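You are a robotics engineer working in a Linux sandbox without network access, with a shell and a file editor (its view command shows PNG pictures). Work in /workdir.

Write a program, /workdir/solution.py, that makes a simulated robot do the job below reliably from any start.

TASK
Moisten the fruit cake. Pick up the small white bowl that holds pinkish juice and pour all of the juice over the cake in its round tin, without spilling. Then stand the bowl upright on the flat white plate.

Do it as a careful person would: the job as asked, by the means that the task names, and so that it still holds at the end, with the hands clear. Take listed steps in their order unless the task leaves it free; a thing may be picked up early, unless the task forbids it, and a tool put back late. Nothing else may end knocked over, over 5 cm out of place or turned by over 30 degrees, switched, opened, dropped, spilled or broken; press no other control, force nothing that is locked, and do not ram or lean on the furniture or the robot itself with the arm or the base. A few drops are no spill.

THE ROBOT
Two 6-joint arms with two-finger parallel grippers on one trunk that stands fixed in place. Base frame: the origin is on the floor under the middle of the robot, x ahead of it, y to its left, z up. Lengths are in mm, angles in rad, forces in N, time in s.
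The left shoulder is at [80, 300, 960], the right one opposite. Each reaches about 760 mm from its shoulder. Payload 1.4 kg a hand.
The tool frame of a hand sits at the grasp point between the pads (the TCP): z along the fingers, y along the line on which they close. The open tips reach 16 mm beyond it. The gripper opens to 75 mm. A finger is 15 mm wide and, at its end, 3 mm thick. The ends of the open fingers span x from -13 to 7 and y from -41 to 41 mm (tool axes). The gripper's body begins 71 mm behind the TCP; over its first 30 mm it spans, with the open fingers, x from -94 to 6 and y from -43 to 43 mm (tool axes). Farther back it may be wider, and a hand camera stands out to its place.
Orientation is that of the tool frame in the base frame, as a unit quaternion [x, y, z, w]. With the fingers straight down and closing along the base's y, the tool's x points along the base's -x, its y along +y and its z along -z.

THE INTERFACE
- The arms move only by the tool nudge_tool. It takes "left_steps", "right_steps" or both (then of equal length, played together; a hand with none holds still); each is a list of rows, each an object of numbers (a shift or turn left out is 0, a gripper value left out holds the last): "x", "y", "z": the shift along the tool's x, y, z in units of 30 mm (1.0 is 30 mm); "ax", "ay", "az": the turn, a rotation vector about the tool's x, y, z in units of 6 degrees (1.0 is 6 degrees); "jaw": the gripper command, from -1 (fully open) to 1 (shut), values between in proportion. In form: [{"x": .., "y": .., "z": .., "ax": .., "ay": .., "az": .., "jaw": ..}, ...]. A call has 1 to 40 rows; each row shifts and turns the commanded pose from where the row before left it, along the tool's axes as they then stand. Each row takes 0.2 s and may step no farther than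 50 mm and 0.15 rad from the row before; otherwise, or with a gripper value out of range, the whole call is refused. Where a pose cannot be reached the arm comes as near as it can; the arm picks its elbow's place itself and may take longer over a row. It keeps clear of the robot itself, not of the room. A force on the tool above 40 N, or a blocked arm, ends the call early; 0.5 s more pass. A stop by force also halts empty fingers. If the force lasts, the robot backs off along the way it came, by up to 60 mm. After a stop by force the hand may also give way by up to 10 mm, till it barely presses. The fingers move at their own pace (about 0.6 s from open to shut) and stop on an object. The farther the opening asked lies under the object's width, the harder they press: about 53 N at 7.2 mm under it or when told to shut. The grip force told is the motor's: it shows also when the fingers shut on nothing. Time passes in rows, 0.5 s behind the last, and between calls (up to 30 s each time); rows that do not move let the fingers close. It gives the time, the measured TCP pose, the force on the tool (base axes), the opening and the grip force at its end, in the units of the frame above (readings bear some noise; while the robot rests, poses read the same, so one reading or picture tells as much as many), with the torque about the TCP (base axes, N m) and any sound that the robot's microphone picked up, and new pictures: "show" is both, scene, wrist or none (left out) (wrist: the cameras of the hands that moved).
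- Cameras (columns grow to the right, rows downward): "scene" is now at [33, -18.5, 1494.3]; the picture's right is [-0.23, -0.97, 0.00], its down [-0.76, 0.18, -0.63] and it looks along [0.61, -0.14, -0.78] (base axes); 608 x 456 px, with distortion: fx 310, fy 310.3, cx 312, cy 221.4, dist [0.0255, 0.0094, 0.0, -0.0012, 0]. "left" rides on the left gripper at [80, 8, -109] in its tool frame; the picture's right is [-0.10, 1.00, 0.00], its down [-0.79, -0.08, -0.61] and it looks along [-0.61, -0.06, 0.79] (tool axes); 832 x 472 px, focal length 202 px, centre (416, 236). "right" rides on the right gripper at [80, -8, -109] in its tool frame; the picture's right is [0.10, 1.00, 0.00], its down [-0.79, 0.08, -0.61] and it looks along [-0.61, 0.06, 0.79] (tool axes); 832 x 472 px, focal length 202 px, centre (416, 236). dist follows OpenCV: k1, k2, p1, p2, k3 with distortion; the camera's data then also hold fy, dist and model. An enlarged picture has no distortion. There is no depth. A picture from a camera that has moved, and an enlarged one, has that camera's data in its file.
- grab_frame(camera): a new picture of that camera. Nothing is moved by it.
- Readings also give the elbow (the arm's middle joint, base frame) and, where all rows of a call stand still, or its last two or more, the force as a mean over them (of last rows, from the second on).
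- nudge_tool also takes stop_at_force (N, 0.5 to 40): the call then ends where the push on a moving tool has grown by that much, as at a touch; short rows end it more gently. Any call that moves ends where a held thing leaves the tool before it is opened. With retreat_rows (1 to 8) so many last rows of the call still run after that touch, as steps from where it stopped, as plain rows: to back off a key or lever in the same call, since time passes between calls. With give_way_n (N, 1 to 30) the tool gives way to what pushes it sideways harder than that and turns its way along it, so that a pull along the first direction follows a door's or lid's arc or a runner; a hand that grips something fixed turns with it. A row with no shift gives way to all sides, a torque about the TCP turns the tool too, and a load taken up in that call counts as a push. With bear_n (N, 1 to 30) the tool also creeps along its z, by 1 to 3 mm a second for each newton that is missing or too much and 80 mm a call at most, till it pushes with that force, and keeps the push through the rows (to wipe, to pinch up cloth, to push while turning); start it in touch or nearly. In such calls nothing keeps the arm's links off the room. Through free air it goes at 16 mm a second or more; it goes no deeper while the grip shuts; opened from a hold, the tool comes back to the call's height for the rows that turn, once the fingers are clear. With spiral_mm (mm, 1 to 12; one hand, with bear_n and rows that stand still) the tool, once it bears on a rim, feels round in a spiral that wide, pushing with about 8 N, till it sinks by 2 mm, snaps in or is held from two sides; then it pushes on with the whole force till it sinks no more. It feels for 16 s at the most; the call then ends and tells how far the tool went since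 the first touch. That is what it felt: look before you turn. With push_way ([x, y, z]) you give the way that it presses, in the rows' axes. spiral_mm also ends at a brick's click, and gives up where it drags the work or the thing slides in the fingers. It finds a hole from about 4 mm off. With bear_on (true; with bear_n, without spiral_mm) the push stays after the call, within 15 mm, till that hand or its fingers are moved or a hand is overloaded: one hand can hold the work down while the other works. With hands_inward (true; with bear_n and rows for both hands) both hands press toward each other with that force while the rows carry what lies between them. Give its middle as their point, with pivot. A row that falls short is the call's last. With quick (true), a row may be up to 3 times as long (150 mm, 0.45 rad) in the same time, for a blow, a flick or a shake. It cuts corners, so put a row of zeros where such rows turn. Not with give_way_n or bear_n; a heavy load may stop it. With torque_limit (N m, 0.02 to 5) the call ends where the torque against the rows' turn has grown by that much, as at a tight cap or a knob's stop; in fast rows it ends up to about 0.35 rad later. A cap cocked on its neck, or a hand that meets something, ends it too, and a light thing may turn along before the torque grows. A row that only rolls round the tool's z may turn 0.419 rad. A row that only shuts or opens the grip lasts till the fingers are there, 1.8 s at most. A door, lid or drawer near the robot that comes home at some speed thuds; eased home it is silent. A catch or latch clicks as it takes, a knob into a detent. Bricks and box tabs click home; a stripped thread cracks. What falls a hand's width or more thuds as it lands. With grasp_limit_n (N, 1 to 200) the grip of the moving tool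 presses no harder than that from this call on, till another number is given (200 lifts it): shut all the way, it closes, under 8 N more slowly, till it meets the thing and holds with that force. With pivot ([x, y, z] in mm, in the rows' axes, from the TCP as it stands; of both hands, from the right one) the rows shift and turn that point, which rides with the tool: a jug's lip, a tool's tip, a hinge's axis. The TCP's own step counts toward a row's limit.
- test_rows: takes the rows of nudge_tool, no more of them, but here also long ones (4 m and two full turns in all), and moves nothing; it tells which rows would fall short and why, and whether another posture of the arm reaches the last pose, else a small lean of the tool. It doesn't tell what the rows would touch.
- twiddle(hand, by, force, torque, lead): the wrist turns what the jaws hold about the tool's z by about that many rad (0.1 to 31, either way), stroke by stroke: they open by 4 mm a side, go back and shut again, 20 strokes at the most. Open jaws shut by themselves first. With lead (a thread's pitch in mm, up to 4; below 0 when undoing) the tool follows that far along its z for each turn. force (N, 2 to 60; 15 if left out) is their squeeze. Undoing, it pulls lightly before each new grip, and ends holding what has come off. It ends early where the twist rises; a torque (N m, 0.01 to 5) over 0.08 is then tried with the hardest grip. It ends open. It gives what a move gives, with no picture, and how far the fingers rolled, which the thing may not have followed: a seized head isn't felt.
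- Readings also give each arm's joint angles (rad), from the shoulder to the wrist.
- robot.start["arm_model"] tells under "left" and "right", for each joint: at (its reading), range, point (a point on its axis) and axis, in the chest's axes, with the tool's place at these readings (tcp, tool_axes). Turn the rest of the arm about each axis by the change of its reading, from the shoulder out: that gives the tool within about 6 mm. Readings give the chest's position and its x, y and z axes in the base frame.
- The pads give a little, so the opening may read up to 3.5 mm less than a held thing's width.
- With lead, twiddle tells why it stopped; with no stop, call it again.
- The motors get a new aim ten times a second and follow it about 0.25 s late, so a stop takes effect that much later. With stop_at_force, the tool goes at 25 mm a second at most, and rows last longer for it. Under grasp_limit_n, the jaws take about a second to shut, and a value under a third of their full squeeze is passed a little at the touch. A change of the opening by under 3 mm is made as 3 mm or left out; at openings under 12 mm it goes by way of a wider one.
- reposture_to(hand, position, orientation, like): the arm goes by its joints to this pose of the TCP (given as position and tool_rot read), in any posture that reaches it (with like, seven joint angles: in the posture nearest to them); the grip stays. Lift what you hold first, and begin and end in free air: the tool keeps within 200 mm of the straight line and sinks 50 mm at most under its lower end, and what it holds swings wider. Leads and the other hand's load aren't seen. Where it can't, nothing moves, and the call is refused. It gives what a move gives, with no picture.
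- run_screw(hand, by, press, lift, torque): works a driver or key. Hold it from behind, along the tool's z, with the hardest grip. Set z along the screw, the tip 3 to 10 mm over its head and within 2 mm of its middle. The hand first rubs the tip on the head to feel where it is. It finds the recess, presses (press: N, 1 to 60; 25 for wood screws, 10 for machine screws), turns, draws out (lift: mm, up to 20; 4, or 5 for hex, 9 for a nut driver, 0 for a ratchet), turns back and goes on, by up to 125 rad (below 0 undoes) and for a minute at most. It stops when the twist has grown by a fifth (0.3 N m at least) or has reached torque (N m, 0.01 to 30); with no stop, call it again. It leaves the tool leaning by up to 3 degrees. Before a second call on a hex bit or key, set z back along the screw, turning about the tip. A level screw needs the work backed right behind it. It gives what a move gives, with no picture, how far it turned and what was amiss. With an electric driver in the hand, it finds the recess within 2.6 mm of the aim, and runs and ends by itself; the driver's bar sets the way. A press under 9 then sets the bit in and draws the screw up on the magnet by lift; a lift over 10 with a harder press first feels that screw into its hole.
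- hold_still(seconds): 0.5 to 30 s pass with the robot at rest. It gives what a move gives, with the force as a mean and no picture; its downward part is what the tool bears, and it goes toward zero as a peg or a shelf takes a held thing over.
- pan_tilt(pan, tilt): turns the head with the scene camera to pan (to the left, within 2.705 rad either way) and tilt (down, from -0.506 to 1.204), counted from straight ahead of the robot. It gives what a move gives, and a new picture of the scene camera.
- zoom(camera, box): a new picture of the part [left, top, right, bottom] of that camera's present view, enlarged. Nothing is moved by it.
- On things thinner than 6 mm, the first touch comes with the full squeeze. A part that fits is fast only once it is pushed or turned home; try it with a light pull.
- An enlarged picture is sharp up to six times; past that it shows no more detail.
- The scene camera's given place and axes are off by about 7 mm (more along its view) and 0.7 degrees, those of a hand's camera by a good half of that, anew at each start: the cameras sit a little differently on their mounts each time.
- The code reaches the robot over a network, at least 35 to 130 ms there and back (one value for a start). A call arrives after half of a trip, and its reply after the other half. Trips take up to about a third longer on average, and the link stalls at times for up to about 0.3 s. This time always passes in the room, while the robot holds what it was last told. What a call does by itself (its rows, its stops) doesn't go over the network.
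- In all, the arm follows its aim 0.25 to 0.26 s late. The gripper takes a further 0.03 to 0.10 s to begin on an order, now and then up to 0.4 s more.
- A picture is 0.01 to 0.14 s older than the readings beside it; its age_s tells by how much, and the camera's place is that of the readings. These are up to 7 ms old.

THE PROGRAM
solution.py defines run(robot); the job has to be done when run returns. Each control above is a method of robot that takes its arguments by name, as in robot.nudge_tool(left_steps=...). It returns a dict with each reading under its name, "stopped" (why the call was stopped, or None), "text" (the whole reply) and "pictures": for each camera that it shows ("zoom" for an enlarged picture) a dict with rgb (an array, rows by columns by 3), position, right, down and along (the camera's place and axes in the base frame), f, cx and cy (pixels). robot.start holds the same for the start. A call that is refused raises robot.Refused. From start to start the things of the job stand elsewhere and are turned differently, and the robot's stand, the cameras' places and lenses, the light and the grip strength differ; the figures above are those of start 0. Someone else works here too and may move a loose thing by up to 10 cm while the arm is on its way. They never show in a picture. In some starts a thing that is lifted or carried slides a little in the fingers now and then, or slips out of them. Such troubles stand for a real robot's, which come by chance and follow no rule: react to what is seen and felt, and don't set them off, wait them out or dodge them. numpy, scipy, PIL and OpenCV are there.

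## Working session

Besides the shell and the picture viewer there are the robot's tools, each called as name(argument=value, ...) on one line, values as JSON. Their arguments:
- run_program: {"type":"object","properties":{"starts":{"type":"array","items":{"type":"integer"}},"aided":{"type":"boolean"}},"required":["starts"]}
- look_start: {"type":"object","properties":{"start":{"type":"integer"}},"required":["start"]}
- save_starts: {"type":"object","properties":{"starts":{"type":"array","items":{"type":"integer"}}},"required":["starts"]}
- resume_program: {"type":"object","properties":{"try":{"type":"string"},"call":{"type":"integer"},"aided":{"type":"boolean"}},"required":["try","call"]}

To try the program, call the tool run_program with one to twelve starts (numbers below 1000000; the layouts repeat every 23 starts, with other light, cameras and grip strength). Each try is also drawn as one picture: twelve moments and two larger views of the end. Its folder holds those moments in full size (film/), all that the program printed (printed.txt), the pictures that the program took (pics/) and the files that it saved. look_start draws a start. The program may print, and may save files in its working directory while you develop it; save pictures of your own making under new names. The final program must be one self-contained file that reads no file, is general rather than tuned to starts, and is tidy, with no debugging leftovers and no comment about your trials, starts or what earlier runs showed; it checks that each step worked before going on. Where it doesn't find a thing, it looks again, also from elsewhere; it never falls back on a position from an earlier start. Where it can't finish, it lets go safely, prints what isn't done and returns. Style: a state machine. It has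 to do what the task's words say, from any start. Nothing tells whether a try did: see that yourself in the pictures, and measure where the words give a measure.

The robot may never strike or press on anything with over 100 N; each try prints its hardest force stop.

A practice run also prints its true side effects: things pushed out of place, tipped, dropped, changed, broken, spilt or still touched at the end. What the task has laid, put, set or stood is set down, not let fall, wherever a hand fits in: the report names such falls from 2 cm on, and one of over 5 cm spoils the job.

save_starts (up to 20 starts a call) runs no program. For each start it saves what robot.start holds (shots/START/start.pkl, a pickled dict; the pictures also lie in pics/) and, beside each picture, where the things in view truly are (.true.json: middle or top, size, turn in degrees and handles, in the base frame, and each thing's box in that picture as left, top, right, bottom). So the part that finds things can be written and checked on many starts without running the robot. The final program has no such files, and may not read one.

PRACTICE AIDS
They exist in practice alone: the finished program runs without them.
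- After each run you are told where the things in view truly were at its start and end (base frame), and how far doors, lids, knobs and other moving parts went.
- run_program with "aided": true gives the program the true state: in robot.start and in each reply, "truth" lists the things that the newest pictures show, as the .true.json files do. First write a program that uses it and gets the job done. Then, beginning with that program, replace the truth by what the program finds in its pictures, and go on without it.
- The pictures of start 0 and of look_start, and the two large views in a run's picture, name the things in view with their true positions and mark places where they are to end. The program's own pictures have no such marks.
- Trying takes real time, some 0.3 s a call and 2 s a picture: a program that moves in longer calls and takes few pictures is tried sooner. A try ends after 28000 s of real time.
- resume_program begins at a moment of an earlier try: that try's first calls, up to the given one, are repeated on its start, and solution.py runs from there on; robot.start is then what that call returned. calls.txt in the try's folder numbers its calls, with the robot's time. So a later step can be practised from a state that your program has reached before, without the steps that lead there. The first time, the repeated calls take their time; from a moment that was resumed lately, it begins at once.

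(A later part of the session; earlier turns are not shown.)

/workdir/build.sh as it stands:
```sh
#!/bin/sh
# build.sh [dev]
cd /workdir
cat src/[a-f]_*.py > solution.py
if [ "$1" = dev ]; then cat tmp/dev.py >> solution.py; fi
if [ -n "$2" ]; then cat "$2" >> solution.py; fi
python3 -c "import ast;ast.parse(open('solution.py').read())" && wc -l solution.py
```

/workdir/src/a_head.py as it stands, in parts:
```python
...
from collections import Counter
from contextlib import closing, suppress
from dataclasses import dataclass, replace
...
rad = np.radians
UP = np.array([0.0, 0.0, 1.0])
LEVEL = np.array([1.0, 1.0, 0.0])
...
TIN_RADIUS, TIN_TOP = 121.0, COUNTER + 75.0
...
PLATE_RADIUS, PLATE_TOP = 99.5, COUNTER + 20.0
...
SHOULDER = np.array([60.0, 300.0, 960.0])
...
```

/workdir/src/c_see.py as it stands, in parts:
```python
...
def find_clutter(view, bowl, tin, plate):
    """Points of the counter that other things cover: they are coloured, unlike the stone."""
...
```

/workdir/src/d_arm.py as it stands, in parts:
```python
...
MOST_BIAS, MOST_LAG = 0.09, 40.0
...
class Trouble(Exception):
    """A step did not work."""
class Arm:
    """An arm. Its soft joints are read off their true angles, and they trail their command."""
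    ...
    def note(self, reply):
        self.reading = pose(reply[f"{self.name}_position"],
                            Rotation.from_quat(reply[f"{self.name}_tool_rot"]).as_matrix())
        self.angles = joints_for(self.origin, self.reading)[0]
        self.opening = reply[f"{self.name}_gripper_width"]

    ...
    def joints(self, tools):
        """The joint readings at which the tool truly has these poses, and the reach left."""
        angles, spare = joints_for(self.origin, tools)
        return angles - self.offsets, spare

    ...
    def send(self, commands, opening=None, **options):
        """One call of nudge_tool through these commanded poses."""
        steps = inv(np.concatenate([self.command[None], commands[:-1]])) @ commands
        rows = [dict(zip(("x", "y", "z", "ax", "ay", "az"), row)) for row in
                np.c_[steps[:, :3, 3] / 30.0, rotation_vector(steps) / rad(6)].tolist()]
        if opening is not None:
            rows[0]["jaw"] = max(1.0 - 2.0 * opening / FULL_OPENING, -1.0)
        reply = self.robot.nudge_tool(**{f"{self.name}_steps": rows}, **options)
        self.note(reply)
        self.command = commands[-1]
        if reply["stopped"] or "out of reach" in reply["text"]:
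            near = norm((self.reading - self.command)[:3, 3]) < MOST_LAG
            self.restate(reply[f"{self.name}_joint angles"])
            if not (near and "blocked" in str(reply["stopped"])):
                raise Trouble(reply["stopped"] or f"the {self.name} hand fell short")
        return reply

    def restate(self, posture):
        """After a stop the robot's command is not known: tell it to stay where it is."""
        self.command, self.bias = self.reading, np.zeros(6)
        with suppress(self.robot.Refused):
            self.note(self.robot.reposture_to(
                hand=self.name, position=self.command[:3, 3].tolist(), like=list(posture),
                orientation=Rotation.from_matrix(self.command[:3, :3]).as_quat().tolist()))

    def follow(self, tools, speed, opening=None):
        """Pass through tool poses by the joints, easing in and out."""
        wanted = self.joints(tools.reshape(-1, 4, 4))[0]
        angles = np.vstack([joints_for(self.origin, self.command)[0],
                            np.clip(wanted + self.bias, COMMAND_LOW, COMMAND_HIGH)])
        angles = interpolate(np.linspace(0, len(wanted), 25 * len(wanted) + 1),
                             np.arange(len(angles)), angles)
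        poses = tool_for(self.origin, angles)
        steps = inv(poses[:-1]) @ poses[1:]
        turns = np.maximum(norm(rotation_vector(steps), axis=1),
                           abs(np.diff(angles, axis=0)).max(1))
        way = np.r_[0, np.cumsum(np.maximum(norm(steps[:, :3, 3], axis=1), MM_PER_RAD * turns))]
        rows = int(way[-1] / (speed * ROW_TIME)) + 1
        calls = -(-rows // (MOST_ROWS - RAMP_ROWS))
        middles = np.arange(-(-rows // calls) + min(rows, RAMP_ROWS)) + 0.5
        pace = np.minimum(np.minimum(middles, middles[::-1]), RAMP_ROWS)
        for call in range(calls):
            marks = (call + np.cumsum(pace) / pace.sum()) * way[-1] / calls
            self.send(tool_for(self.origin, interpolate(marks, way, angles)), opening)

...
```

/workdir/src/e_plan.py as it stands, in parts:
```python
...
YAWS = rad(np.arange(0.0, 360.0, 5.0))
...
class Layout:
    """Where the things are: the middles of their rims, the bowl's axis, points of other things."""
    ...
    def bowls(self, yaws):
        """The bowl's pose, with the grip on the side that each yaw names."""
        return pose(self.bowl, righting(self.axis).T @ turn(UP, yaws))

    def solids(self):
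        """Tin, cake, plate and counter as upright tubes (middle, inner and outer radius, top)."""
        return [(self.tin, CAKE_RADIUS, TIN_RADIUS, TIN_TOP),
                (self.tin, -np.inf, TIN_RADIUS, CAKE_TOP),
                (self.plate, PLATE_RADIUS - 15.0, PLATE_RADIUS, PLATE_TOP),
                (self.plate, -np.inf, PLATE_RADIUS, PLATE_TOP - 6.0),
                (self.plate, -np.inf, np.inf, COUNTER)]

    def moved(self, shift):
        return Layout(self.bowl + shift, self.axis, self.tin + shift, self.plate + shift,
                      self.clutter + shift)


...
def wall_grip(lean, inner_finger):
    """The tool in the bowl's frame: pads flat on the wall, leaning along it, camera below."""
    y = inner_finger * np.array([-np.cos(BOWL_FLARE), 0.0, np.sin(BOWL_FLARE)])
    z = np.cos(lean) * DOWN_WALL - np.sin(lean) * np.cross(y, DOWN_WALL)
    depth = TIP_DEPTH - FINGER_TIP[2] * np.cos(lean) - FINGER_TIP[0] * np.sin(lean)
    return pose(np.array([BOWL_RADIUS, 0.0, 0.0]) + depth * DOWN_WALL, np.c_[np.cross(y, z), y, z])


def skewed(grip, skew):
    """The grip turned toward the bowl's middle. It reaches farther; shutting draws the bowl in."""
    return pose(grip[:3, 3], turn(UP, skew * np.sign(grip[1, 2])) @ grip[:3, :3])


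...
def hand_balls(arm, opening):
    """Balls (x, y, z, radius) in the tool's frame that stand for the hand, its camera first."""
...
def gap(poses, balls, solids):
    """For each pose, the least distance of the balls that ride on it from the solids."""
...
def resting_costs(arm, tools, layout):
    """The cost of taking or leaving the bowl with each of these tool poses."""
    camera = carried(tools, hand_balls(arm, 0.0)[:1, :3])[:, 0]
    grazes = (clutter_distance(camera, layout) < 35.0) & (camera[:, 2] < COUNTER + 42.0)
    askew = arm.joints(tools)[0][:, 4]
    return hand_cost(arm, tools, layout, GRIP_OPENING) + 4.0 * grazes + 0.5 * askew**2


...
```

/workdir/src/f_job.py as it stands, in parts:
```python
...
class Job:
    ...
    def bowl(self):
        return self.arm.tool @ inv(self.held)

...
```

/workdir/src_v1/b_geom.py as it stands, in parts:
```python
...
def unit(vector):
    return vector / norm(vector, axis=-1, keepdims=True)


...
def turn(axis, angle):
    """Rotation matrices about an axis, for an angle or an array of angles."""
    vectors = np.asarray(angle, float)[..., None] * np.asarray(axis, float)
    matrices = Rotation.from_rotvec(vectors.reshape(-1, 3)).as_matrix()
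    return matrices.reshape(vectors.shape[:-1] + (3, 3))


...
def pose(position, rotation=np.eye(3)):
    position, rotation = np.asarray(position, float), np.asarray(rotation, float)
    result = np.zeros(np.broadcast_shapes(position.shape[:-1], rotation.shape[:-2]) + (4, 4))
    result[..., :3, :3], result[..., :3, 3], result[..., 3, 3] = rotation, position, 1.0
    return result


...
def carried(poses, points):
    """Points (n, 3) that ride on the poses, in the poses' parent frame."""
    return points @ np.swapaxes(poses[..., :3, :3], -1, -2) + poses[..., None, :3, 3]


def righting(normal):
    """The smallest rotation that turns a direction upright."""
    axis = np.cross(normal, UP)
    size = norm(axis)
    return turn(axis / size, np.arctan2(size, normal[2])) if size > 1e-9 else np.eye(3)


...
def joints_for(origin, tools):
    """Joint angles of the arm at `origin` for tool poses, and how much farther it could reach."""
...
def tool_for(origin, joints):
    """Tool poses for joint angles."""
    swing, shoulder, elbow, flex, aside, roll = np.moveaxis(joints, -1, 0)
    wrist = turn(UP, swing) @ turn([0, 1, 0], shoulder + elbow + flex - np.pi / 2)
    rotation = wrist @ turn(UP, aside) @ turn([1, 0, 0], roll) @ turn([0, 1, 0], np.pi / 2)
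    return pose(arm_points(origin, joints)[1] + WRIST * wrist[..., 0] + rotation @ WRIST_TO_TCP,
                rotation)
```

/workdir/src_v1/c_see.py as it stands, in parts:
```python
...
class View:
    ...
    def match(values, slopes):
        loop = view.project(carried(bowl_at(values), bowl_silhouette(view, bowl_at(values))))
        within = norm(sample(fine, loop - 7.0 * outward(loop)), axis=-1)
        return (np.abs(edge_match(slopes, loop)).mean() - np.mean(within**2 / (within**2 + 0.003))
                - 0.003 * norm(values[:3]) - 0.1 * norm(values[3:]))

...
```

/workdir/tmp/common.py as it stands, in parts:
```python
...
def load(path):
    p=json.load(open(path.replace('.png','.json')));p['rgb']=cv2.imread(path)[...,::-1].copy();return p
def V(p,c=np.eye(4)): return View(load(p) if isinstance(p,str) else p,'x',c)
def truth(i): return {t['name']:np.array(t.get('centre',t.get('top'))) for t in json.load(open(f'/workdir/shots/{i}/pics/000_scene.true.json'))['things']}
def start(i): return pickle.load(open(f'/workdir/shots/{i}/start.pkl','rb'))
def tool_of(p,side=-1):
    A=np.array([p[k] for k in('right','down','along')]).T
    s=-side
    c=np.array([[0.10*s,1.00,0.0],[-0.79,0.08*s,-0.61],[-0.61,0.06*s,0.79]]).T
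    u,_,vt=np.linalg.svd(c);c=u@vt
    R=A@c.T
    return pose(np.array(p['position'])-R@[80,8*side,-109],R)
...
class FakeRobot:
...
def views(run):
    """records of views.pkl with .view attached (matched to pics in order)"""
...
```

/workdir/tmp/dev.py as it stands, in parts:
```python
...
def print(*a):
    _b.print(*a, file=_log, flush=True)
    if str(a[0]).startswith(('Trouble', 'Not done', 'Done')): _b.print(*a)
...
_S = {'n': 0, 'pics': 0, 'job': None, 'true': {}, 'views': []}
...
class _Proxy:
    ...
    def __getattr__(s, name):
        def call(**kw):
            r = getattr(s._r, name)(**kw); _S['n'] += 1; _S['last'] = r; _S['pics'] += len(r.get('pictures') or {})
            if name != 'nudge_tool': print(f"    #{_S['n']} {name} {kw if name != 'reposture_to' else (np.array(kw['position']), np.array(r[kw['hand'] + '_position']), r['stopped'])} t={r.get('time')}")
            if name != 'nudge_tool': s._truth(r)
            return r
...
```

```bash
cd /workdir && cat > tmp/cal4.py <<'E'
exec(open('/workdir/tmp/common.py').read())
import re
D=pickle.load(open('/workdir/tmp/obs.pkl','rb'))
for d in sorted(glob.glob('/workdir/runs/01[3-9]_*')+glob.glob('/workdir/runs/0[2-9]?_*')):
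    run=os.path.basename(d); i=int(run.split('start')[1])
    if not os.path.exists(d+'/views.pkl') or i>39: continue
    vs,pics=views(run); tr=truth(i)
    log=open(d+'/log.txt').read().split('\n')
    n=0;bowl={};last=None;sups=[]
    for l in log:
        m=re.match(r'\s+#(\d+)',l)
        if m: n=int(m.group(1)); bowl[n]=last
        m=re.match(r'\s+TRUE bowl \[(.*?)\]',l)
        if m: last=bowl[n]=np.array([float(x) for x in m.group(1).split()])
        if re.match(r'\s+(seek_ring|still_there)',l): sups.append(float(l.split('sup ')[1].split()[0]))
    mounts={v['camera']:v['found'] for v in vs if v['kind']=='mount'}
    obs=[]
    for v,sup in zip([v for v in vs if v['kind'] in('ring','still')],sups):
        if v['camera']=='scene' or v['kind']!='ring': continue
        side=1 if v['camera']=='left' else -1
        p=load(v['pic']); R=tool_of(p,side);C=inv(v['correction'])
        mid=carried(C,v['middle'][None])[0]; nor=C[:3,:3]@v['normal'];r=v['radius']
        true={52:lambda:bowl[v['n']]+[0,0,22.5],118:lambda:np.r_[tr['cake tin'][:2],975.],98:lambda:np.r_[tr['side plate'][:2],920.]}[int(round(r))]()
        obs.append(dict(side=side,R=R,mid=carried(inv(R),mid[None])[0],nor=R[:3,:3].T@nor,true=true,r=r,n=v['n'],mount=mounts[v['camera']],sup=sup))
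    D[run]=obs
pickle.dump(D,open('/workdir/tmp/obs2.pkl','wb'))
for run,obs in D.items():
    for x in obs:
        if x['r']>110 or x['sup']<0.9: continue
        R=x['R'];m=carried(R,(x['mid']+x['mount'])[None])[0];nn=R[:3,:3]@x['nor']
        if x['r']<60 and x['n']>11: continue
        Q=righting(nn);e=x['true']-m
        tcp=x['true']+Q@(R[:3,3]-m)-R[:3,3]
        ah=unit((m-R[:3,3])*LEVEL);F=np.array([ah,np.cross(UP,ah),UP])
        print(run,x['side'],int(x['r']),'e',F@e,'rot',F@np.degrees(Rotation.from_matrix(Q).as_rotvec()),'tcp',F@tcp)
E
python3 tmp/cal4.py
```

```text
009_start0 -1 52 e [ -4.7  -2.2 -16.3] rot [2.2 1.5 0. ] tcp [ -2.4  -5.7 -13.8]
009_start0 -1 97 e [ -9.8  -1.9 -19.4] rot [2.  2.3 0. ] tcp [ -5.1  -6.  -15.4]
009_start1 -1 52 e [ -4.9  -7.4 -17.3] rot [0.8 2.4 0. ] tcp [ -1.   -8.7 -13.6]
009_start1 -1 97 e [ -5.3 -14.  -17.2] rot [-1.2  2.4  0. ] tcp [ -0.4 -11.5 -13. ]
009_start1 -1 97 e [  1.2   0.4 -20.8] rot [-0.8  1.3  0. ] tcp [  2.5   1.2 -19.5]
009_start2 1 52 e [1.6 0.5 1.7] rot [-0.6 -1.7  0. ] tcp [-1.7  1.6 -1. ]
009_start2 1 97 e [-2.  -1.  -2.2] rot [-2.   1.9  0. ] tcp [-0.   1.1 -0.6]
009_start3 -1 52 e [0.9 1.1 6.6] rot [-0.4 -2.5  0. ] tcp [-3.9  1.8  1.8]
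009_start3 -1 97 e [ 3.6 -0.3  3.9] rot [-2.  -1.6  0. ] tcp [-0.3  4.4  1.1]
009_start3 -1 97 e [-2.4  2.7  1.9] rot [-0.1 -2.5  0. ] tcp [-5.9  2.8 -0.3]
009_start4 -1 52 e [ -4.7 -15.  -33.2] rot [-2.5  4.9  0. ] tcp [  1.9 -11.6 -25. ]
009_start4 -1 97 e [-13.  -23.  -38.9] rot [-3.   6.1  0. ] tcp [ -1.1 -17.1 -28.3]
009_start4 -1 97 e [ 11.5 -25.  -31.6] rot [-6.4  2.9  0. ] tcp [ 14.6 -18.2 -30. ]
009_start5 -1 52 e [ -2.5 -11.3 -16.8] rot [-2.9  1.2  0. ] tcp [ -0.6  -6.5 -15.2]
009_start5 -1 97 e [ -7.2 -14.1 -20.8] rot [-2.   2.2  0. ] tcp [ -2.7 -10.1 -15.8]
009_start5 -1 97 e [ -1.3 -13.6 -15.2] rot [-2.9  1.2  0. ] tcp [  0.3 -10.  -13.9]
010_start10 -1 52 e [-3.9 -0.8 -2.1] rot [-3.  -0.2  0. ] tcp [-4.2  4.7 -2.5]
010_start10 -1 97 e [-2.  -1.5 -5.5] rot [-3.2  1.2  0. ] tcp [ 0.5  4.9 -3.8]
010_start11 -1 52 e [ -3.6  -6.2 -12.8] rot [0.3 0.2 0. ] tcp [ -3.3  -6.7 -12.5]
010_start11 -1 97 e [ -6.7  -7.9 -16.8] rot [-0.6  0.9  0. ] tcp [ -4.7  -6.7 -14.8]
010_start11 -1 97 e [ -6.3   0.2 -17. ] rot [1.  0.9 0. ] tcp [ -5.1  -1.1 -16.2]
010_start12 -1 52 e [-2.9  4.9 14.5] rot [ 0.8 -4.   0. ] tcp [-11.2   3.2   6.7]
010_start12 -1 97 e [-0.4 11.5 12.6] rot [ 0.7 -3.9  0. ] tcp [-9.8  9.8  6.4]
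010_start12 -1 97 e [-10.  -14.3  27.8] rot [-3.  -2.6  0. ] tcp [-14.4  -9.3  25.5]
010_start12 1 97 e [ 3.1  2.2 -1.7] rot [ 1.3 -1.8  0. ] tcp [ 1.   0.7 -3.3]
010_start13 -1 52 e [ 0.1 -1.8 -1.3] rot [-1.5 -1.   0. ] tcp [-1.8  0.9 -3.1]
010_start13 -1 97 e [-0.1 -1.8 -3.8] rot [-2.  -0.3  0. ] tcp [-0.9  2.7 -4.5]
010_start13 -1 97 e [-2.3 -0.9 -4.5] rot [-1.8 -1.4  0. ] tcp [-4.   1.3 -5.7]
010_start14 1 52 e [ 4.2 -8.7 30. ] rot [ 0.1 -7.   0. ] tcp [-11.5  -9.   15. ]
010_start15 1 52 e [ -4.    4.1 -17.5] rot [-1.   2.3  0. ] tcp [ -0.2   5.7 -14.2]
010_start15 1 97 e [ -1.7 -11.2  -9. ] rot [-3.3  1.   0. ] tcp [ 0.4 -3.8 -7.6]
010_start16 -1 52 e [-2.7 -1.2  1.6] rot [ 1.6 -0.9  0. ] tcp [-4.3 -4.1 -0.3]
010_start16 -1 97 e [-3.4  1.4 -0.7] rot [ 1.  -0.3  0. ] tcp [-4.1 -0.8 -1.3]
010_start16 -1 97 e [-5.6 -2.7 -1.9] rot [0.6 0.7 0. ] tcp [-4.8 -3.3 -1.2]
010_start17 -1 52 e [-5.9  0.7  4.7] rot [ 2.7 -1.2  0. ] tcp [-8.3 -4.4  2.2]
010_start6 1 52 e [ 0.1  2.9 -6.3] rot [ 1.  -0.7  0. ] tcp [-1.2  1.1 -7.6]
010_start6 1 97 e [ 2.4  7.8 -3. ] rot [2.4 0.9 0. ] tcp [ 3.4  5.  -2.4]
010_start7 -1 52 e [ -9.1  -0.1 -19.5] rot [-1.7  2.5  0. ] tcp [ -5.2   2.6 -14. ]
010_start7 -1 97 e [-16.1  -4.6 -23.1] rot [-2.2  4.   0. ] tcp [ -7.4   0.3 -15.8]
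010_start7 -1 97 e [-13.4   5.9 -18.1] rot [0.3 4.1 0. ] tcp [ -7.9   5.5 -13.9]
010_start8 -1 52 e [-0.4 -1.7 -7.6] rot [1.  0.2 0. ] tcp [-0.  -3.4 -7.2]
010_start8 -1 97 e [-3.5 -0.7 -9.3] rot [1.2 1.  0. ] tcp [-1.5 -3.1 -7.8]
010_start8 -1 97 e [-1.2  2.9 -7.7] rot [1.8 0.1 0. ] tcp [-1.1  0.8 -7.6]
010_start9 -1 52 e [ 3.9 -2.8  8.3] rot [-4.5 -3.   0. ] tcp [-2.1  6.2  2.9]
013_start12 -1 52 e [ 0.7  6.6 17.2] rot [ 0.7 -4.   0. ] tcp [-7.   5.2  6.3]
013_start12 -1 97 e [-0.5  9.6 14.1] rot [ 0.4 -3.7  0. ] tcp [-8.7  8.7  8.3]
013_start14 1 52 e [  3.  -15.3  31.2] rot [-1.  -5.9  0. ] tcp [ -9.4 -13.2  13.7]
013_start17 -1 52 e [2.7 2.2 7.2] rot [ 0.9 -2.8  0. ] tcp [-2.1  0.5  3. ]
013_start17 -1 97 e [7.2 4.1 6.1] rot [-0.4 -2.2  0. ] tcp [1.9 5.  2.4]
013_start19 -1 52 e [-11.8 -16.4 -40. ] rot [-1.   6.8  0. ] tcp [ -4.  -15.3 -25. ]
013_start19 -1 97 e [-14.9 -27.2 -47.9] rot [-3.2  6.6  0. ] tcp [ -1.6 -20.8 -36.3]
013_start20 1 52 e [ 7.7 -3.9  5.5] rot [ 1.6 -2.7  0. ] tcp [ 3.  -6.7 -1.3]
013_start21 -1 52 e [ -1.3 -16.3 -13.2] rot [-0.8  1.9  0. ] tcp [  1.5 -15.  -10.4]
013_start21 -1 97 e [-10.4 -18.2 -22. ] rot [-0.4  3.7  0. ] tcp [ -2.6 -17.4 -14.3]
013_start22 -1 52 e [ -1.9 -11.1 -19.6] rot [-2.8  2.8  0. ] tcp [  2.1  -7.1 -14.3]
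013_start22 -1 97 e [ -5.2 -19.9 -23.3] rot [-3.3  2.7  0. ] tcp [  0.8 -12.7 -17.5]
013_start9 -1 52 e [3.2 5.7 7.3] rot [-3.7 -1.9  0. ] tcp [-0.1 12.4  2.3]
013_start9 -1 97 e [10.6 -2.5 10.3] rot [-5.1 -3.1  0. ] tcp [3.4 9.4 2.1]
```

```bash
cd /workdir && cat > tmp/cal5.py <<'E'
exec(open('/workdir/tmp/common.py').read())
D=pickle.load(open('/workdir/tmp/obs2.pkl','rb'))
def seen(side,x,p):
    origin=SHOULDER*[1,side,1];q=joints_for(origin,x['R'])[0]
    T=tool_for(origin,q+p[:6])@pose(p[6:9],turn(p[9:12],1.))
    return carried(T,(x['mid']+x['mount'])[None])[0],T[:3,:3]@x['nor']
S=np.r_[rad([3]*6),[1.5]*3,rad([.35]*3)]
P=[]
for run,obs in D.items():
    for side in (1,-1):
        o=[x for x in obs if x['side']==side and x['r']<110 and x['sup']>=0.97]
        o=[x for x in o if x['r']<60][:1]+[x for x in o if x['r']>60][:1]
        if not o: continue
        def f(p):
            r=[p/S]
            for x in o:
                m,n=seen(side,x,p);r+=[(m-x['true']-[0,0,2.3*(x['r']>60)])/[1.5,1.5,1],(n[:2]-[0,-rad(.8)*(x['r']>60)])/rad(.4)]
            return np.concatenate(r)
        fit=least_squares(f,np.zeros(12),x_scale=S);p=fit.x
        P.append(np.degrees(p[:6])*[side,1,1,1,side,side])
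        print(run,side,len(o),np.degrees(p[:6]),p[6:9],'cost %.1f'%fit.cost)
P=np.array(P);np.set_printoptions(precision=2);print(P.mean(0),P.std(0));print(np.corrcoef(P.T))
E
python3 tmp/cal5.py
```

```text
009_start0 -1 2 [-0.9  0.8  1.   0.5  0.2  1.4] [-0.2  0.3  0.2] cost 2.4
009_start1 -1 2 [-0.   0.4  1.   0.5 -2.   1.9] [-0.3 -1.   0.5] cost 2.9
009_start2 1 1 [-0.1 -1.2  2.7 -2.8  0.6 -0.4] [ 0.5 -0.3 -0.1] cost 1.5
009_start3 -1 2 [ 1.2 -0.8  1.4 -1.8 -2.1 -0.9] [ 0.4  0.4 -0.4] cost 1.6
009_start4 -1 2 [-1.6  2.9 -0.7  3.4  0.2 -1.4] [-0.6  0.1 -0.4] cost 10.4
009_start5 -1 2 [-0.   0.3  1.2  0.7 -2.  -0.3] [-0.   0.1  0.1] cost 1.3
010_start10 -1 2 [ 1.1 -1.2  2.6 -2.3 -1.9 -2.2] [ 0.3 -0.3 -0.1] cost 1.8
010_start11 -1 2 [-1.   0.3  2.1 -1.7  0.2 -0.3] [ 0.8 -0.3 -0.3] cost 4.1
010_start12 1 2 [-0.8  1.4 -1.2  0.6  2.8  0.1] [-0.2 -0.4 -0.8] cost 6.3
010_start12 -1 1 [ 1.6 -3.4  5.5 -5.  -2.5  0.1] [ 0.9  0.7 -0.5] cost 6.9
010_start13 -1 2 [ 0.7 -0.2  1.  -0.8 -1.4 -1. ] [ 0.2  0.3 -0.1] cost 0.7
010_start14 1 1 [-0.1 -5.2  7.8 -7.1 -1.7  2.6] [ 1.2 -1.2 -0.8] cost 14.5
010_start15 1 1 [ 0.7  0.7  1.  -0.1 -0.8 -1.5] [ 0.1 -0.  -0. ] cost 0.3
010_start15 -1 1 [ 0.8 -3.9  4.8 -5.5 -0.1  2.1] [ 0.7  0.4 -0.3] cost 5.5
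010_start16 -1 2 [ 0.8 -0.9  1.4 -1.6 -1.8  2.7] [ 0.7  0.6 -0.8] cost 2.8
010_start17 -1 1 [ 0.5 -2.9  3.6 -2.9 -0.5  1.9] [ 0.4  0.3 -0. ] cost 2.3
010_start6 1 1 [-0.3 -0.4  2.  -1.8  0.8  0.9] [ 0.2 -0.1  0. ] cost 0.6
010_start7 -1 2 [-1.2  0.3  1.7 -0.4  1.6 -4.6] [-0.1  0.1 -0.3] cost 3.1
010_start8 1 1 [-1.4  1.   0.7  0.7  3.2  0.8] [-0. -0.  0.] cost 0.8
010_start8 -1 2 [-0.4  0.2  0.9 -0.4  0.1  1.1] [ 0.1  0.  -0.2] cost 0.8
010_start9 -1 1 [ 1.7 -1.   2.2 -2.7 -3.4 -3.7] [ 0.4  0.3 -0.2] cost 3.0
013_start12 -1 2 [ 1.3 -1.3  0.7 -1.9 -1.6  0.5] [ 1.5  2.3 -0.7] cost 20.1
013_start14 1 1 [-3.4 -3.1  3.9 -5.   5.  -3.2] [ 1.1 -0.9 -0.3] cost 9.5
013_start17 -1 1 [-0.5 -1.4  2.5 -3.3  2.3  0. ] [ 0.4 -0.3 -0.1] cost 1.8
013_start19 -1 2 [-2.   0.4  3.5  1.6  1.6 -1.6] [-1.4 -2.1 -0. ] cost 20.8
013_start20 1 1 [-1.  -0.6  2.1 -3.1  1.7  0.9] [ 0.5 -0.5 -0.1] cost 2.1
013_start21 -1 2 [-1.   0.7  0.3  1.7 -1.   2.6] [-0.6  0.3 -0.4] cost 2.0
013_start22 -1 2 [-0.8  0.8  1.1  0.8 -0.4 -2. ] [-0.8 -0.5 -0.3] cost 6.5
013_start9 -1 2 [ 0.7 -0.9  1.9 -2.5 -0.8 -5.1] [ 1.1  0.6 -0.5] cost 4.1
[-0.25 -0.64  2.02 -1.45  0.92  0.32] [1.14 1.71 1.8  2.35 1.66 2.07]
[[ 1.    0.53 -0.25  0.6  -0.81  0.14]
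 [ 0.53  1.   -0.89  0.94 -0.05  0.1 ]
 [-0.25 -0.89  1.   -0.83 -0.17  0.06]
 [ 0.6   0.94 -0.83  1.   -0.09  0.01]
 [-0.81 -0.05 -0.17 -0.09  1.   -0.2 ]
 [ 0.14  0.1   0.06  0.01 -0.2   1.  ]]
```

```bash
cd /workdir && cat > tmp/cal6.py <<'E'
exec(open('/workdir/tmp/common.py').read())
from scipy.optimize import minimize
D=pickle.load(open('/workdir/tmp/obs2.pkl','rb'))
def res(side,x,p):
    origin=SHOULDER*[1,side,1];q=joints_for(origin,x['R'])[0]
    T=pose(p[12:15],turn(rad(p[15:18]),1.))@tool_for(origin,q+rad(p[:6]))@pose(p[6:9],turn(rad(p[9:12]),1.))
    m=carried(T,(x['mid']+x['mount'])[None])[0];n=T[:3,:3]@x['nor']
    return np.r_[m-x['true']-[0,0,2.3*(x['r']>60)],np.degrees(n[:2])-[0,-.8*(x['r']>60)]]
G={}
for run,obs in D.items():
    for side in (1,-1):
        o=[x for x in obs if x['side']==side and x['r']<110 and x['sup']>=0.97]
        o=[x for x in o if x['r']<60][:1]+[x for x in o if x['r']>60][:1]
        G.setdefault((run.split('start')[1],side),[]).extend(o)
data=[]
for (k,side),o in G.items():
    if not o: continue
    y=np.concatenate([res(side,x,np.zeros(18)) for x in o])
    J=np.array([(np.concatenate([res(side,x,e) for x in o])-np.concatenate([res(side,x,-e) for x in o]))/2 for e in np.eye(18)]).T
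    data.append((y,J,len(o)))
print(len(data))
def build(h,tool,base):
    sj=np.exp(h[:6]);mu=np.zeros(18);mu[1:4]=h[6:9]
    A=np.zeros((18,18));A[:6,:6]=np.diag(sj);A[6:9,6:9]=np.eye(3)*np.exp(h[9])
    pv=np.array([h[12]*30,0,h[13]*30])
    for k in range(3):
        s=np.exp(h[10+(k==2)]) if tool else .35
        e=np.eye(3)[k]*s;A[9:12,9+k]=e;A[6:9,9+k]=-np.cross(rad(e),pv if tool else [80,0,-109])
    if base: A[12:15,12:15]=np.eye(3)*np.exp(h[17]);A[15:18,15:18]=np.eye(3)*np.exp(h[18])
    return mu,A@A.T
def nll(h,tool,base):
    mu,S=build(h,tool,base);t=0
    for y,J,n in data:
        C=J@S@J.T+np.diag(np.tile(np.exp(2*h[[14,14,15,16,16]]),n));r=y+J@mu
        t+=.5*r@np.linalg.solve(C,r)+.5*np.linalg.slogdet(C)[1]
    return t+.02*(h**2).sum()
np.set_printoptions(precision=2)
for tool,base in ((0,0),(1,0),(1,1)):
    f=minimize(nll,np.zeros(19),args=(tool,base));h=f.x
    print(tool,base,'nll %.1f'%f.fun,'sj',np.exp(h[:6]),'mu',h[6:9],'shift',np.exp(h[9]).round(1),'toolrot',np.exp(h[10:12]),'pivot',h[12:14]*30,'noise',np.exp(h[14:17]),'base',np.exp(h[17:]))
E
python3 tmp/cal6.py
```

```text
25
0 0 nll 364.7 sj [0.55 0.58 1.53 0.14 0.92 2.05] mu [-0.07  1.   -0.27] shift 1.7 toolrot [1. 1.] pivot [0. 0.] noise [2.14 1.13 1.18] base [1. 1.]
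1 0 nll 319.7 sj [0.09 0.16 1.76 0.5  1.29 1.76] mu [ 0.12  0.74 -0.19] shift 0.3 toolrot [1.34 1.02] pivot [185.29 190.46] noise [2.11 1.25 0.33] base [1. 1.]
1 1 nll 307.4 sj [0.06 0.04 0.07 2.41 0.91 2.08] mu [-0.59  1.9  -0.93] shift 0.4 toolrot [0.61 0.8 ] pivot [59.82 56.26] noise [0.98 2.17 0.29] base [0.58 0.37]
```

```bash
cd /workdir && grep -E "^ +#(9|10|15|16|17|19|23|24) " runs/013_start14/log.txt | cut -c1-260; python3 - <<'E'
import json,glob
for i in range(0,40,3):
    j=json.load(open(f'/workdir/shots/{i}/pics/000_right.json'));print(i,{k:j[k] for k in j if k not in('position','right','down','along')})
E
cat runs/013_start14/calls.txt | sed -n 13,20p | cut -c1-400
```

```text
    #9 l 20r t=24.8 at [ 582.8   71.  1045. ] cmderr [-1.6  2.9  4.2] dq [ 0.3 -1.3  1.4 -0.6 -0.2 -0.3] bias [0. 0. 0. 0. 0. 0.] spare 20 w 50.0 F 14  
    #10 l  1r t=25.6 at [ 582.8   70.9 1045. ] cmderr [-1.6  2.8  4.2] dq [ 0.3 -1.2  1.4 -0.6 -0.3 -0.2] bias [0. 0. 0. 0. 0. 0.] spare 20 w 50.0 F 7  
    #15 reposture_to (array([582.3,  95.4, 978.4]), array([586.9,  94.7, 996.3]), None) t=41.4
    #15 l 21r t=41.4 at [ 605.9   85.1 1006.7] cmderr [-1.4  3.  -1.9] dq [ 0.3  2.9 -5.7  3.7 -0.1 -0.4] bias [0. 0. 0. 0. 0. 0.] spare -0 w 50.0 F 3  
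    #16 l  1r t=42.1 at [ 605.7   84.5 1006.8] cmderr [ 4.3 -1.3 17.9] dq [ 0.1 -1.7  0.  -1.3 -0.1  0.1] bias [0. 0. 0. 0. 0. 0.] spare -0 w 50.0 F 2  
    #17 l  8r t=45.4 at [ 581.4   96.8 1027.7] cmderr [ 1.5  0.3 -3.2] dq [ 0.1 -0.7  2.3 -1.5 -0.   0.1] bias [0. 0. 0. 0. 0. 0.] spare 1 w 50.0 F 3  
    #19 reposture_to (array([ 265.4,  560.5, 1134.5]), array([ 264.2,  559.6, 1119.1]), None) t=51.3
    #19 l 20r t=51.3 at [ 272.5  571.4 1151.7] cmderr [ -3.8  -2.5 -42.2] dq [0.2 0.3 4.8 0.8 0.  0.2] bias [0. 0. 0. 0. 0. 0.] spare 204 w 75.0 F 6  
    #23 reposture_to (array([580.2,  99.3, 966.9]), array([576.7, 101.7, 959.1]), None) t=61.4
    #23 l 20r t=61.4 at [602.1  90.9 975.1] cmderr [ -9.5   7.3 -34.1] dq [ 0.3  3.3 -0.4  3.3 -0.1 -0.2] bias [0. 0. 0. 0. 0. 0.] spare 1 w 50.0 F 5  
    #24 l  1r t=62.1 at [604.6  90.1 972.7] cmderr [ -0.7   1.4 -10.2] dq [ 0.1  2.7 -3.5  2.2 -0.   0.1] bias [0. 0. 0. 0. 0. 0.] spare -0 w 50.0 F 6  
0 {'f': 202.5, 'cx': 416.0, 'cy': 236.0, 'age_s': 0.099}
3 {'f': 202.5, 'cx': 416.0, 'cy': 236.0, 'age_s': 0.037}
6 {'f': 202.5, 'cx': 416.0, 'cy': 236.0, 'age_s': 0.04}
9 {'f': 202.5, 'cx': 416.0, 'cy': 236.0, 'age_s': 0.02}
12 {'f': 202.5, 'cx': 416.0, 'cy': 236.0, 'age_s': 0.043}
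15 {'f': 202.5, 'cx': 416.0, 'cy': 236.0, 'age_s': 0.022}
18 {'f': 202.5, 'cx': 416.0, 'cy': 236.0, 'age_s': 0.045}
21 {'f': 202.5, 'cx': 416.0, 'cy': 236.0, 'age_s': 0.045}
24 {'f': 202.5, 'cx': 416.0, 'cy': 236.0, 'age_s': 0.031}
27 {'f': 202.5, 'cx': 416.0, 'cy': 236.0, 'age_s': 0.08}
30 {'f': 202.5, 'cx': 416.0, 'cy': 236.0, 'age_s': 0.03}
33 {'f': 202.5, 'cx': 416.0, 'cy': 236.0, 'age_s': 0.04}
36 {'f': 202.5, 'cx': 416.0, 'cy': 236.0, 'age_s': 0.112}
39 {'f': 202.5, 'cx': 416.0, 'cy': 236.0, 'age_s': 0.038}
13 34.4 s zoom
14 40.6 s nudge_tool
15 41.4 s reposture_to
16 42.1 s nudge_tool
17 45.4 s nudge_tool
18 50.5 s nudge_tool
19 51.3 s reposture_to
20 52.3 s pan_tilt
```

```bash
cd /workdir && cat > tmp/t9.py <<'E'
exec(open('tmp/common.py').read())
r=FakeRobot(14);a=Arm(r,'left',1.);b=Arm(r,'right',-1.)
T=truth(14);v=V(start(14)['pictures']['scene'])
L=Layout(np.r_[T['small bowl'][:2],947.5],UP,np.r_[T['cake tin'][:2],TIN_TOP],np.r_[T['side plate'][:2],PLATE_TOP],None);L.clutter=find_clutter(v,L.bowl,L.tin,L.plate)
a.offsets=rad([-0.3,0.3,-0.6,-5.3,0.5,0.9]);L=L.moved(np.array([26.5,1,0]))
for finger in (1,-1):
  for lean in rad([50,57,60,64]):
    for skew in rad([0,14,28,40,55]):
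        tools=L.bowls(YAWS)@skewed(wall_grip(lean,finger),skew)
        j,sp=a.joints(tools);k=np.argmax(sp)
        print(finger,round(np.degrees(lean)),round(np.degrees(skew)),'spare %.0f'%sp[k],j[k],'counter gap %.0f'%gap(tools[k],hand_balls(a,44),L.solids()[-1:]),'cost %.1f'%resting_costs(a,tools,L).min())
E
python3 tmp/t9.py
```

```text
1 50 0 spare -43 [-0.4  1.3  0.3  0.8 -0.3  0.7] counter gap 21 cost 322.3
1 50 14 spare -36 [-0.4  1.3  0.3  0.8 -0.3  0.7] counter gap 21 cost 318.1
1 50 28 spare -30 [-0.4  1.3  0.3  0.8 -0.3  0.7] counter gap 21 cost 315.1
1 50 40 spare -26 [-0.4  1.3  0.3  0.8 -0.2  0.7] counter gap 21 cost 313.5
1 50 55 spare -24 [-0.4  1.3  0.3  0.8 -0.2  0.6] counter gap 21 cost 312.4
1 57 0 spare -26 [-0.4  1.3  0.3  0.6 -0.3  0.6] counter gap 15 cost 314.2
1 57 14 spare -17 [-0.4  1.3  0.3  0.6 -0.3  0.7] counter gap 15 cost 310.2
1 57 28 spare -11 [-0.4  1.3  0.3  0.6 -0.3  0.6] counter gap 15 cost 307.7
1 57 40 spare -7 [-0.4  1.3  0.3  0.6 -0.2  0.6] counter gap 15 cost 306.6
1 57 55 spare -4 [-0.4  1.3  0.3  0.6 -0.2  0.6] counter gap 15 cost 306.4
1 60 0 spare -18 [-0.4  1.3  0.3  0.6 -0.3  0.6] counter gap 7 cost 311.8
1 60 14 spare -10 [-0.4  1.3  0.3  0.6 -0.3  0.6] counter gap 7 cost 308.4
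1 60 28 spare -3 [-0.3  1.3  0.3  0.6 -0.3  0.6] counter gap 7 cost 306.4
1 60 40 spare 1 [-0.3  1.3  0.4  0.5 -0.3  0.6] counter gap 7 cost 305.3
1 60 55 spare 4 [-0.3  1.2  0.5  0.4 -0.2  0.6] counter gap 7 cost 5.3
1 64 0 spare -9 [-0.3  1.4  0.3  0.5 -0.4  0.6] counter gap -2 cost 510.3
1 64 14 spare -0 [-0.4  1.4  0.3  0.5 -0.3  0.6] counter gap -2 cost 507.8
1 64 28 spare 7 [-0.4  1.2  0.6  0.3 -0.2  0.5] counter gap -2 cost 206.0
1 64 40 spare 11 [-0.4  1.1  0.7  0.3 -0.2  0.5] counter gap -2 cost 205.3
1 64 55 spare 15 [-0.4  1.1  0.7  0.2 -0.1  0.5] counter gap -2 cost 205.3
-1 50 0 spare -43 [-0.3  1.3  0.3  0.8  0.3 -0.8] counter gap 21 cost 322.3
-1 50 14 spare -36 [-0.3  1.3  0.3  0.8  0.3 -0.8] counter gap 21 cost 318.1
-1 50 28 spare -30 [-0.3  1.3  0.3  0.8  0.2 -0.7] counter gap 21 cost 315.1
-1 50 40 spare -26 [-0.3  1.3  0.3  0.8  0.2 -0.7] counter gap 21 cost 313.5
-1 50 55 spare -24 [-0.3  1.3  0.3  0.8  0.1 -0.7] counter gap 21 cost 312.4
-1 57 0 spare -25 [-0.3  1.3  0.3  0.6  0.3 -0.7] counter gap 7 cost 314.5
-1 57 14 spare -17 [-0.3  1.3  0.3  0.6  0.3 -0.7] counter gap 7 cost 311.1
-1 57 28 spare -11 [-0.3  1.3  0.3  0.6  0.2 -0.7] counter gap 7 cost 308.7
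-1 57 40 spare -7 [-0.3  1.3  0.3  0.6  0.2 -0.6] counter gap 7 cost 307.4
-1 57 55 spare -4 [-0.3  1.3  0.3  0.6  0.1 -0.6] counter gap 7 cost 306.5
-1 60 0 spare -18 [-0.3  1.3  0.3  0.6  0.3 -0.7] counter gap 0 cost 513.0
-1 60 14 spare -10 [-0.3  1.3  0.3  0.6  0.3 -0.6] counter gap 0 cost 510.0
-1 60 28 spare -3 [-0.3  1.3  0.3  0.6  0.3 -0.6] counter gap 0 cost 508.0
-1 60 40 spare 1 [-0.3  1.3  0.4  0.5  0.2 -0.6] counter gap 0 cost 506.6
-1 60 55 spare 4 [-0.3  1.2  0.5  0.4  0.2 -0.6] counter gap 0 cost 205.8
-1 64 0 spare -9 [-0.3  1.4  0.3  0.5  0.4 -0.7] counter gap -10 cost 512.6
-1 64 14 spare -0 [-0.3  1.4  0.3  0.5  0.3 -0.6] counter gap -10 cost 510.1
-1 64 28 spare 7 [-0.3  1.2  0.6  0.3  0.2 -0.6] counter gap -10 cost 208.2
-1 64 40 spare 11 [-0.3  1.1  0.7  0.3  0.2 -0.6] counter gap -10 cost 207.4
-1 64 55 spare 15 [-0.3  1.1  0.7  0.2  0.1 -0.5] counter gap -10 cost 206.9
```

```bash
cd /workdir && python3 - <<'E'
def sub(path, old, new, count=1):
    s=open(path).read()
    assert s.count(old)>=1,(path,old)
    open(path,'w').write(s.replace(old,new,count))
sub('tmp/dev.py',"""            if name != 'nudge_tool': print(""","""            if 'time' in r:
                _S.setdefault('raw', []).append(dict(n=_S['n'], **{k: v for k, v in r.items() if k not in ('pictures', 'text')})); _pk.dump(_S['raw'], open('raw.pkl', 'wb'))
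            if name != 'nudge_tool': print(""")
p='src/d_arm.py'
s=open(p).read()
a=s.index('        if reply["stopped"] or "out of reach"');b=s.index('    def follow(')
s=s[:a]+'''        if reply["stopped"] or "out of reach" in reply["text"]:
            lagging = ("blocked" in str(reply["stopped"])
                       and norm((self.reading - self.command)[:3, 3]) < MOST_LAG)
            if not lagging:
                self.command = tool_for(self.origin, self.angles + self.bias)
            self.restate(reply[f"{self.name}_joint angles"])
            if not lagging:
                raise Trouble(reply["stopped"] or f"the {self.name} hand fell short")
        return reply

    def restate(self, posture):
        """Rows are steps from the robot's command, which a stop changes: set it anew."""
        try:
            self.note(self.robot.reposture_to(
                hand=self.name, position=self.command[:3, 3].tolist(), like=list(posture),
                orientation=Rotation.from_matrix(self.command[:3, :3]).as_quat().tolist()))
        except self.robot.Refused:
            self.command, self.bias = self.reading, np.zeros(6)

'''+s[b:]
open(p,'w').write(s)
sub('src/a_head.py','import closing, suppress','import closing')
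E
./build.sh dev
```

```text
1385 solution.py
```

run_program(starts=[19,12,4,20], aided=true)

```text
start 19: the program ran to its end; ended at 118 s after 56 calls; force stops 0; side effects: none; picture: runs/014_start19/film.png
truly, at the start (base frame, mm): small bowl middle [637.0, 58.0, 925.0], turned 6.0 degrees; cake tin middle [594.0, -201.0, 937.0], turned -118.0 degrees; plate top [398.0, 183.0, 906.0], turned 152.0 degrees; side plate middle [398.0, 183.0, 910.0], turned 152.0 degrees; teaspoon middle [430.0, 449.0, 906.0], turned -90.0 degrees; top drawer middle [532.0, 450.0, 779.0], slid to 0.0 (shut 0.0, open 475.0); pastry brush middle [662.0, 155.0, 906.0], turned 4.0 degrees; fruit cake middle [595.0, -201.0, 930.0]
truly, at the end (base frame, mm): small bowl middle [400.0, 192.0, 931.0], turned 35.0 degrees; cake tin middle [594.0, -201.0, 937.0], turned -118.0 degrees; plate top [398.0, 183.0, 906.0], turned 152.0 degrees; teaspoon middle [430.0, 449.0, 906.0], turned -90.0 degrees
truly, parts that move: top drawer slides from 0 (shut) to 475 (open) mm: 0 at the start, 0 to 0 on the way, 0 at the end; second drawer slides from 0 (shut) to 475 (open) mm: 0 at the start, 0 to 0 on the way, 0 at the end
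Done: the juice is on the cake and the bowl stands on the plate.

start 12: the program ran to its end; ended at 125 s after 59 calls; force stops 0; side effects: none; picture: runs/014_start12/film.png
truly, at the start (base frame, mm): small bowl middle [662.0, 62.0, 925.0], turned -159.0 degrees; cake tin middle [598.0, -187.0, 937.0], turned -21.0 degrees; plate top [440.0, 134.0, 906.0], turned -8.0 degrees; side plate middle [440.0, 134.0, 910.0], turned -8.0 degrees; teaspoon middle [480.0, 499.0, 906.0], turned -90.0 degrees; fruit cake middle [598.0, -186.0, 930.0]; top drawer middle [582.0, 500.0, 779.0], slid to 0.0 (shut 0.0, open 475.0); right middle cupboard door middle [384.0, -249.0, 511.0], turned to 0.0 degrees (shut 0.0, open 108.0); second drawer middle [582.0, 500.0, 635.0], slid to 0.0 (shut 0.0, open 475.0); pastry brush middle [712.0, 205.0, 906.0], turned 4.0 degrees
truly, at the end (base frame, mm): small bowl middle [449.0, 154.0, 931.0], turned -126.0 degrees; cake tin middle [598.0, -187.0, 937.0], turned -21.0 degrees; teaspoon middle [480.0, 499.0, 906.0], turned -90.0 degrees
truly, parts that move: top drawer slides from 0 (shut) to 475 (open) mm: 0 at the start, 0 to 0 on the way, 0 at the end; right middle cupboard door turns from 0 (shut) to 108 (open) degrees: 0 at the start, 0 to 0 on the way, 0 at the end; second drawer slides from 0 (shut) to 475 (open) mm: 0 at the start, 0 to 0 on the way, 0 at the end; left middle cupboard door turns from 0 (shut) to 108 (open) degrees: 0 at the start, 0 to 0 on the way, 0 at the end
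Done: the juice is on the cake and the bowl stands on the plate.

start 4: the program ran to its end; ended at 116 s after 53 calls; force stops 0; side effects: none; picture: runs/014_start4/film.png
truly, at the start (base frame, mm): small bowl middle [530.0, -30.0, 925.0], turned -90.0 degrees; cake tin middle [533.0, -265.0, 937.0], turned -53.0 degrees; plate top [421.0, 162.0, 906.0], turned -78.0 degrees; teaspoon middle [430.0, 399.0, 906.0], turned -90.0 degrees; side plate middle [421.0, 162.0, 910.0], turned -78.0 degrees; top drawer middle [532.0, 400.0, 779.0], slid to 0.0 (shut 0.0, open 475.0); fruit cake middle [533.0, -264.0, 930.0]; pastry brush middle [662.0, 105.0, 906.0], turned 4.0 degrees
truly, at the end (base frame, mm): small bowl middle [427.0, 169.0, 931.0], turned -61.0 degrees; cake tin middle [533.0, -265.0, 937.0], turned -53.0 degrees; plate top [421.0, 162.0, 906.0], turned -78.0 degrees; teaspoon middle [430.0, 399.0, 906.0], turned -90.0 degrees; fruit cake middle [533.0, -264.0, 930.0]
truly, parts that move: top drawer slides from 0 (shut) to 475 (open) mm: 0 at the start, 0 to 0 on the way, 0 at the end; second drawer slides from 0 (shut) to 475 (open) mm: 0 at the start, 0 to 0 on the way, 0 at the end
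Done: the juice is on the cake and the bowl stands on the plate.

start 20: the program ran to its end; ended at 132 s after 59 calls; force stops 0; side effects: none; picture: runs/014_start20/film.png
truly, at the start (base frame, mm): small bowl middle [725.0, 22.0, 925.0], turned 85.0 degrees; cake tin middle [504.0, -197.0, 937.0], turned 84.0 degrees; plate top [486.0, 210.0, 906.0], turned -98.0 degrees; side plate middle [486.0, 210.0, 910.0], turned -98.0 degrees; teaspoon middle [530.0, 449.0, 906.0], turned -90.0 degrees; fruit cake middle [503.0, -197.0, 930.0]; top drawer middle [632.0, 450.0, 779.0], slid to 0.0 (shut 0.0, open 475.0); right middle cupboard door middle [434.0, -299.0, 511.0], turned to 0.0 degrees (shut 0.0, open 108.0); second drawer middle [632.0, 450.0, 635.0], slid to 0.0 (shut 0.0, open 475.0)
truly, at the end (base frame, mm): small bowl middle [503.0, 203.0, 931.0], turned 113.0 degrees; cake tin middle [504.0, -197.0, 937.0], turned 84.0 degrees; plate top [486.0, 210.0, 906.0], turned -98.0 degrees; teaspoon middle [530.0, 449.0, 906.0], turned -90.0 degrees
truly, parts that move: top drawer slides from 0 (shut) to 475 (open) mm: 0 at the start, 0 to 0 on the way, 0 at the end; right middle cupboard door turns from 0 (shut) to 108 (open) degrees: 0 at the start, 0 to 0 on the way, 0 at the end; second drawer slides from 0 (shut) to 475 (open) mm: 0 at the start, 0 to 0 on the way, 0 at the end
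Done: the juice is on the cake and the bowl stands on the plate.
```

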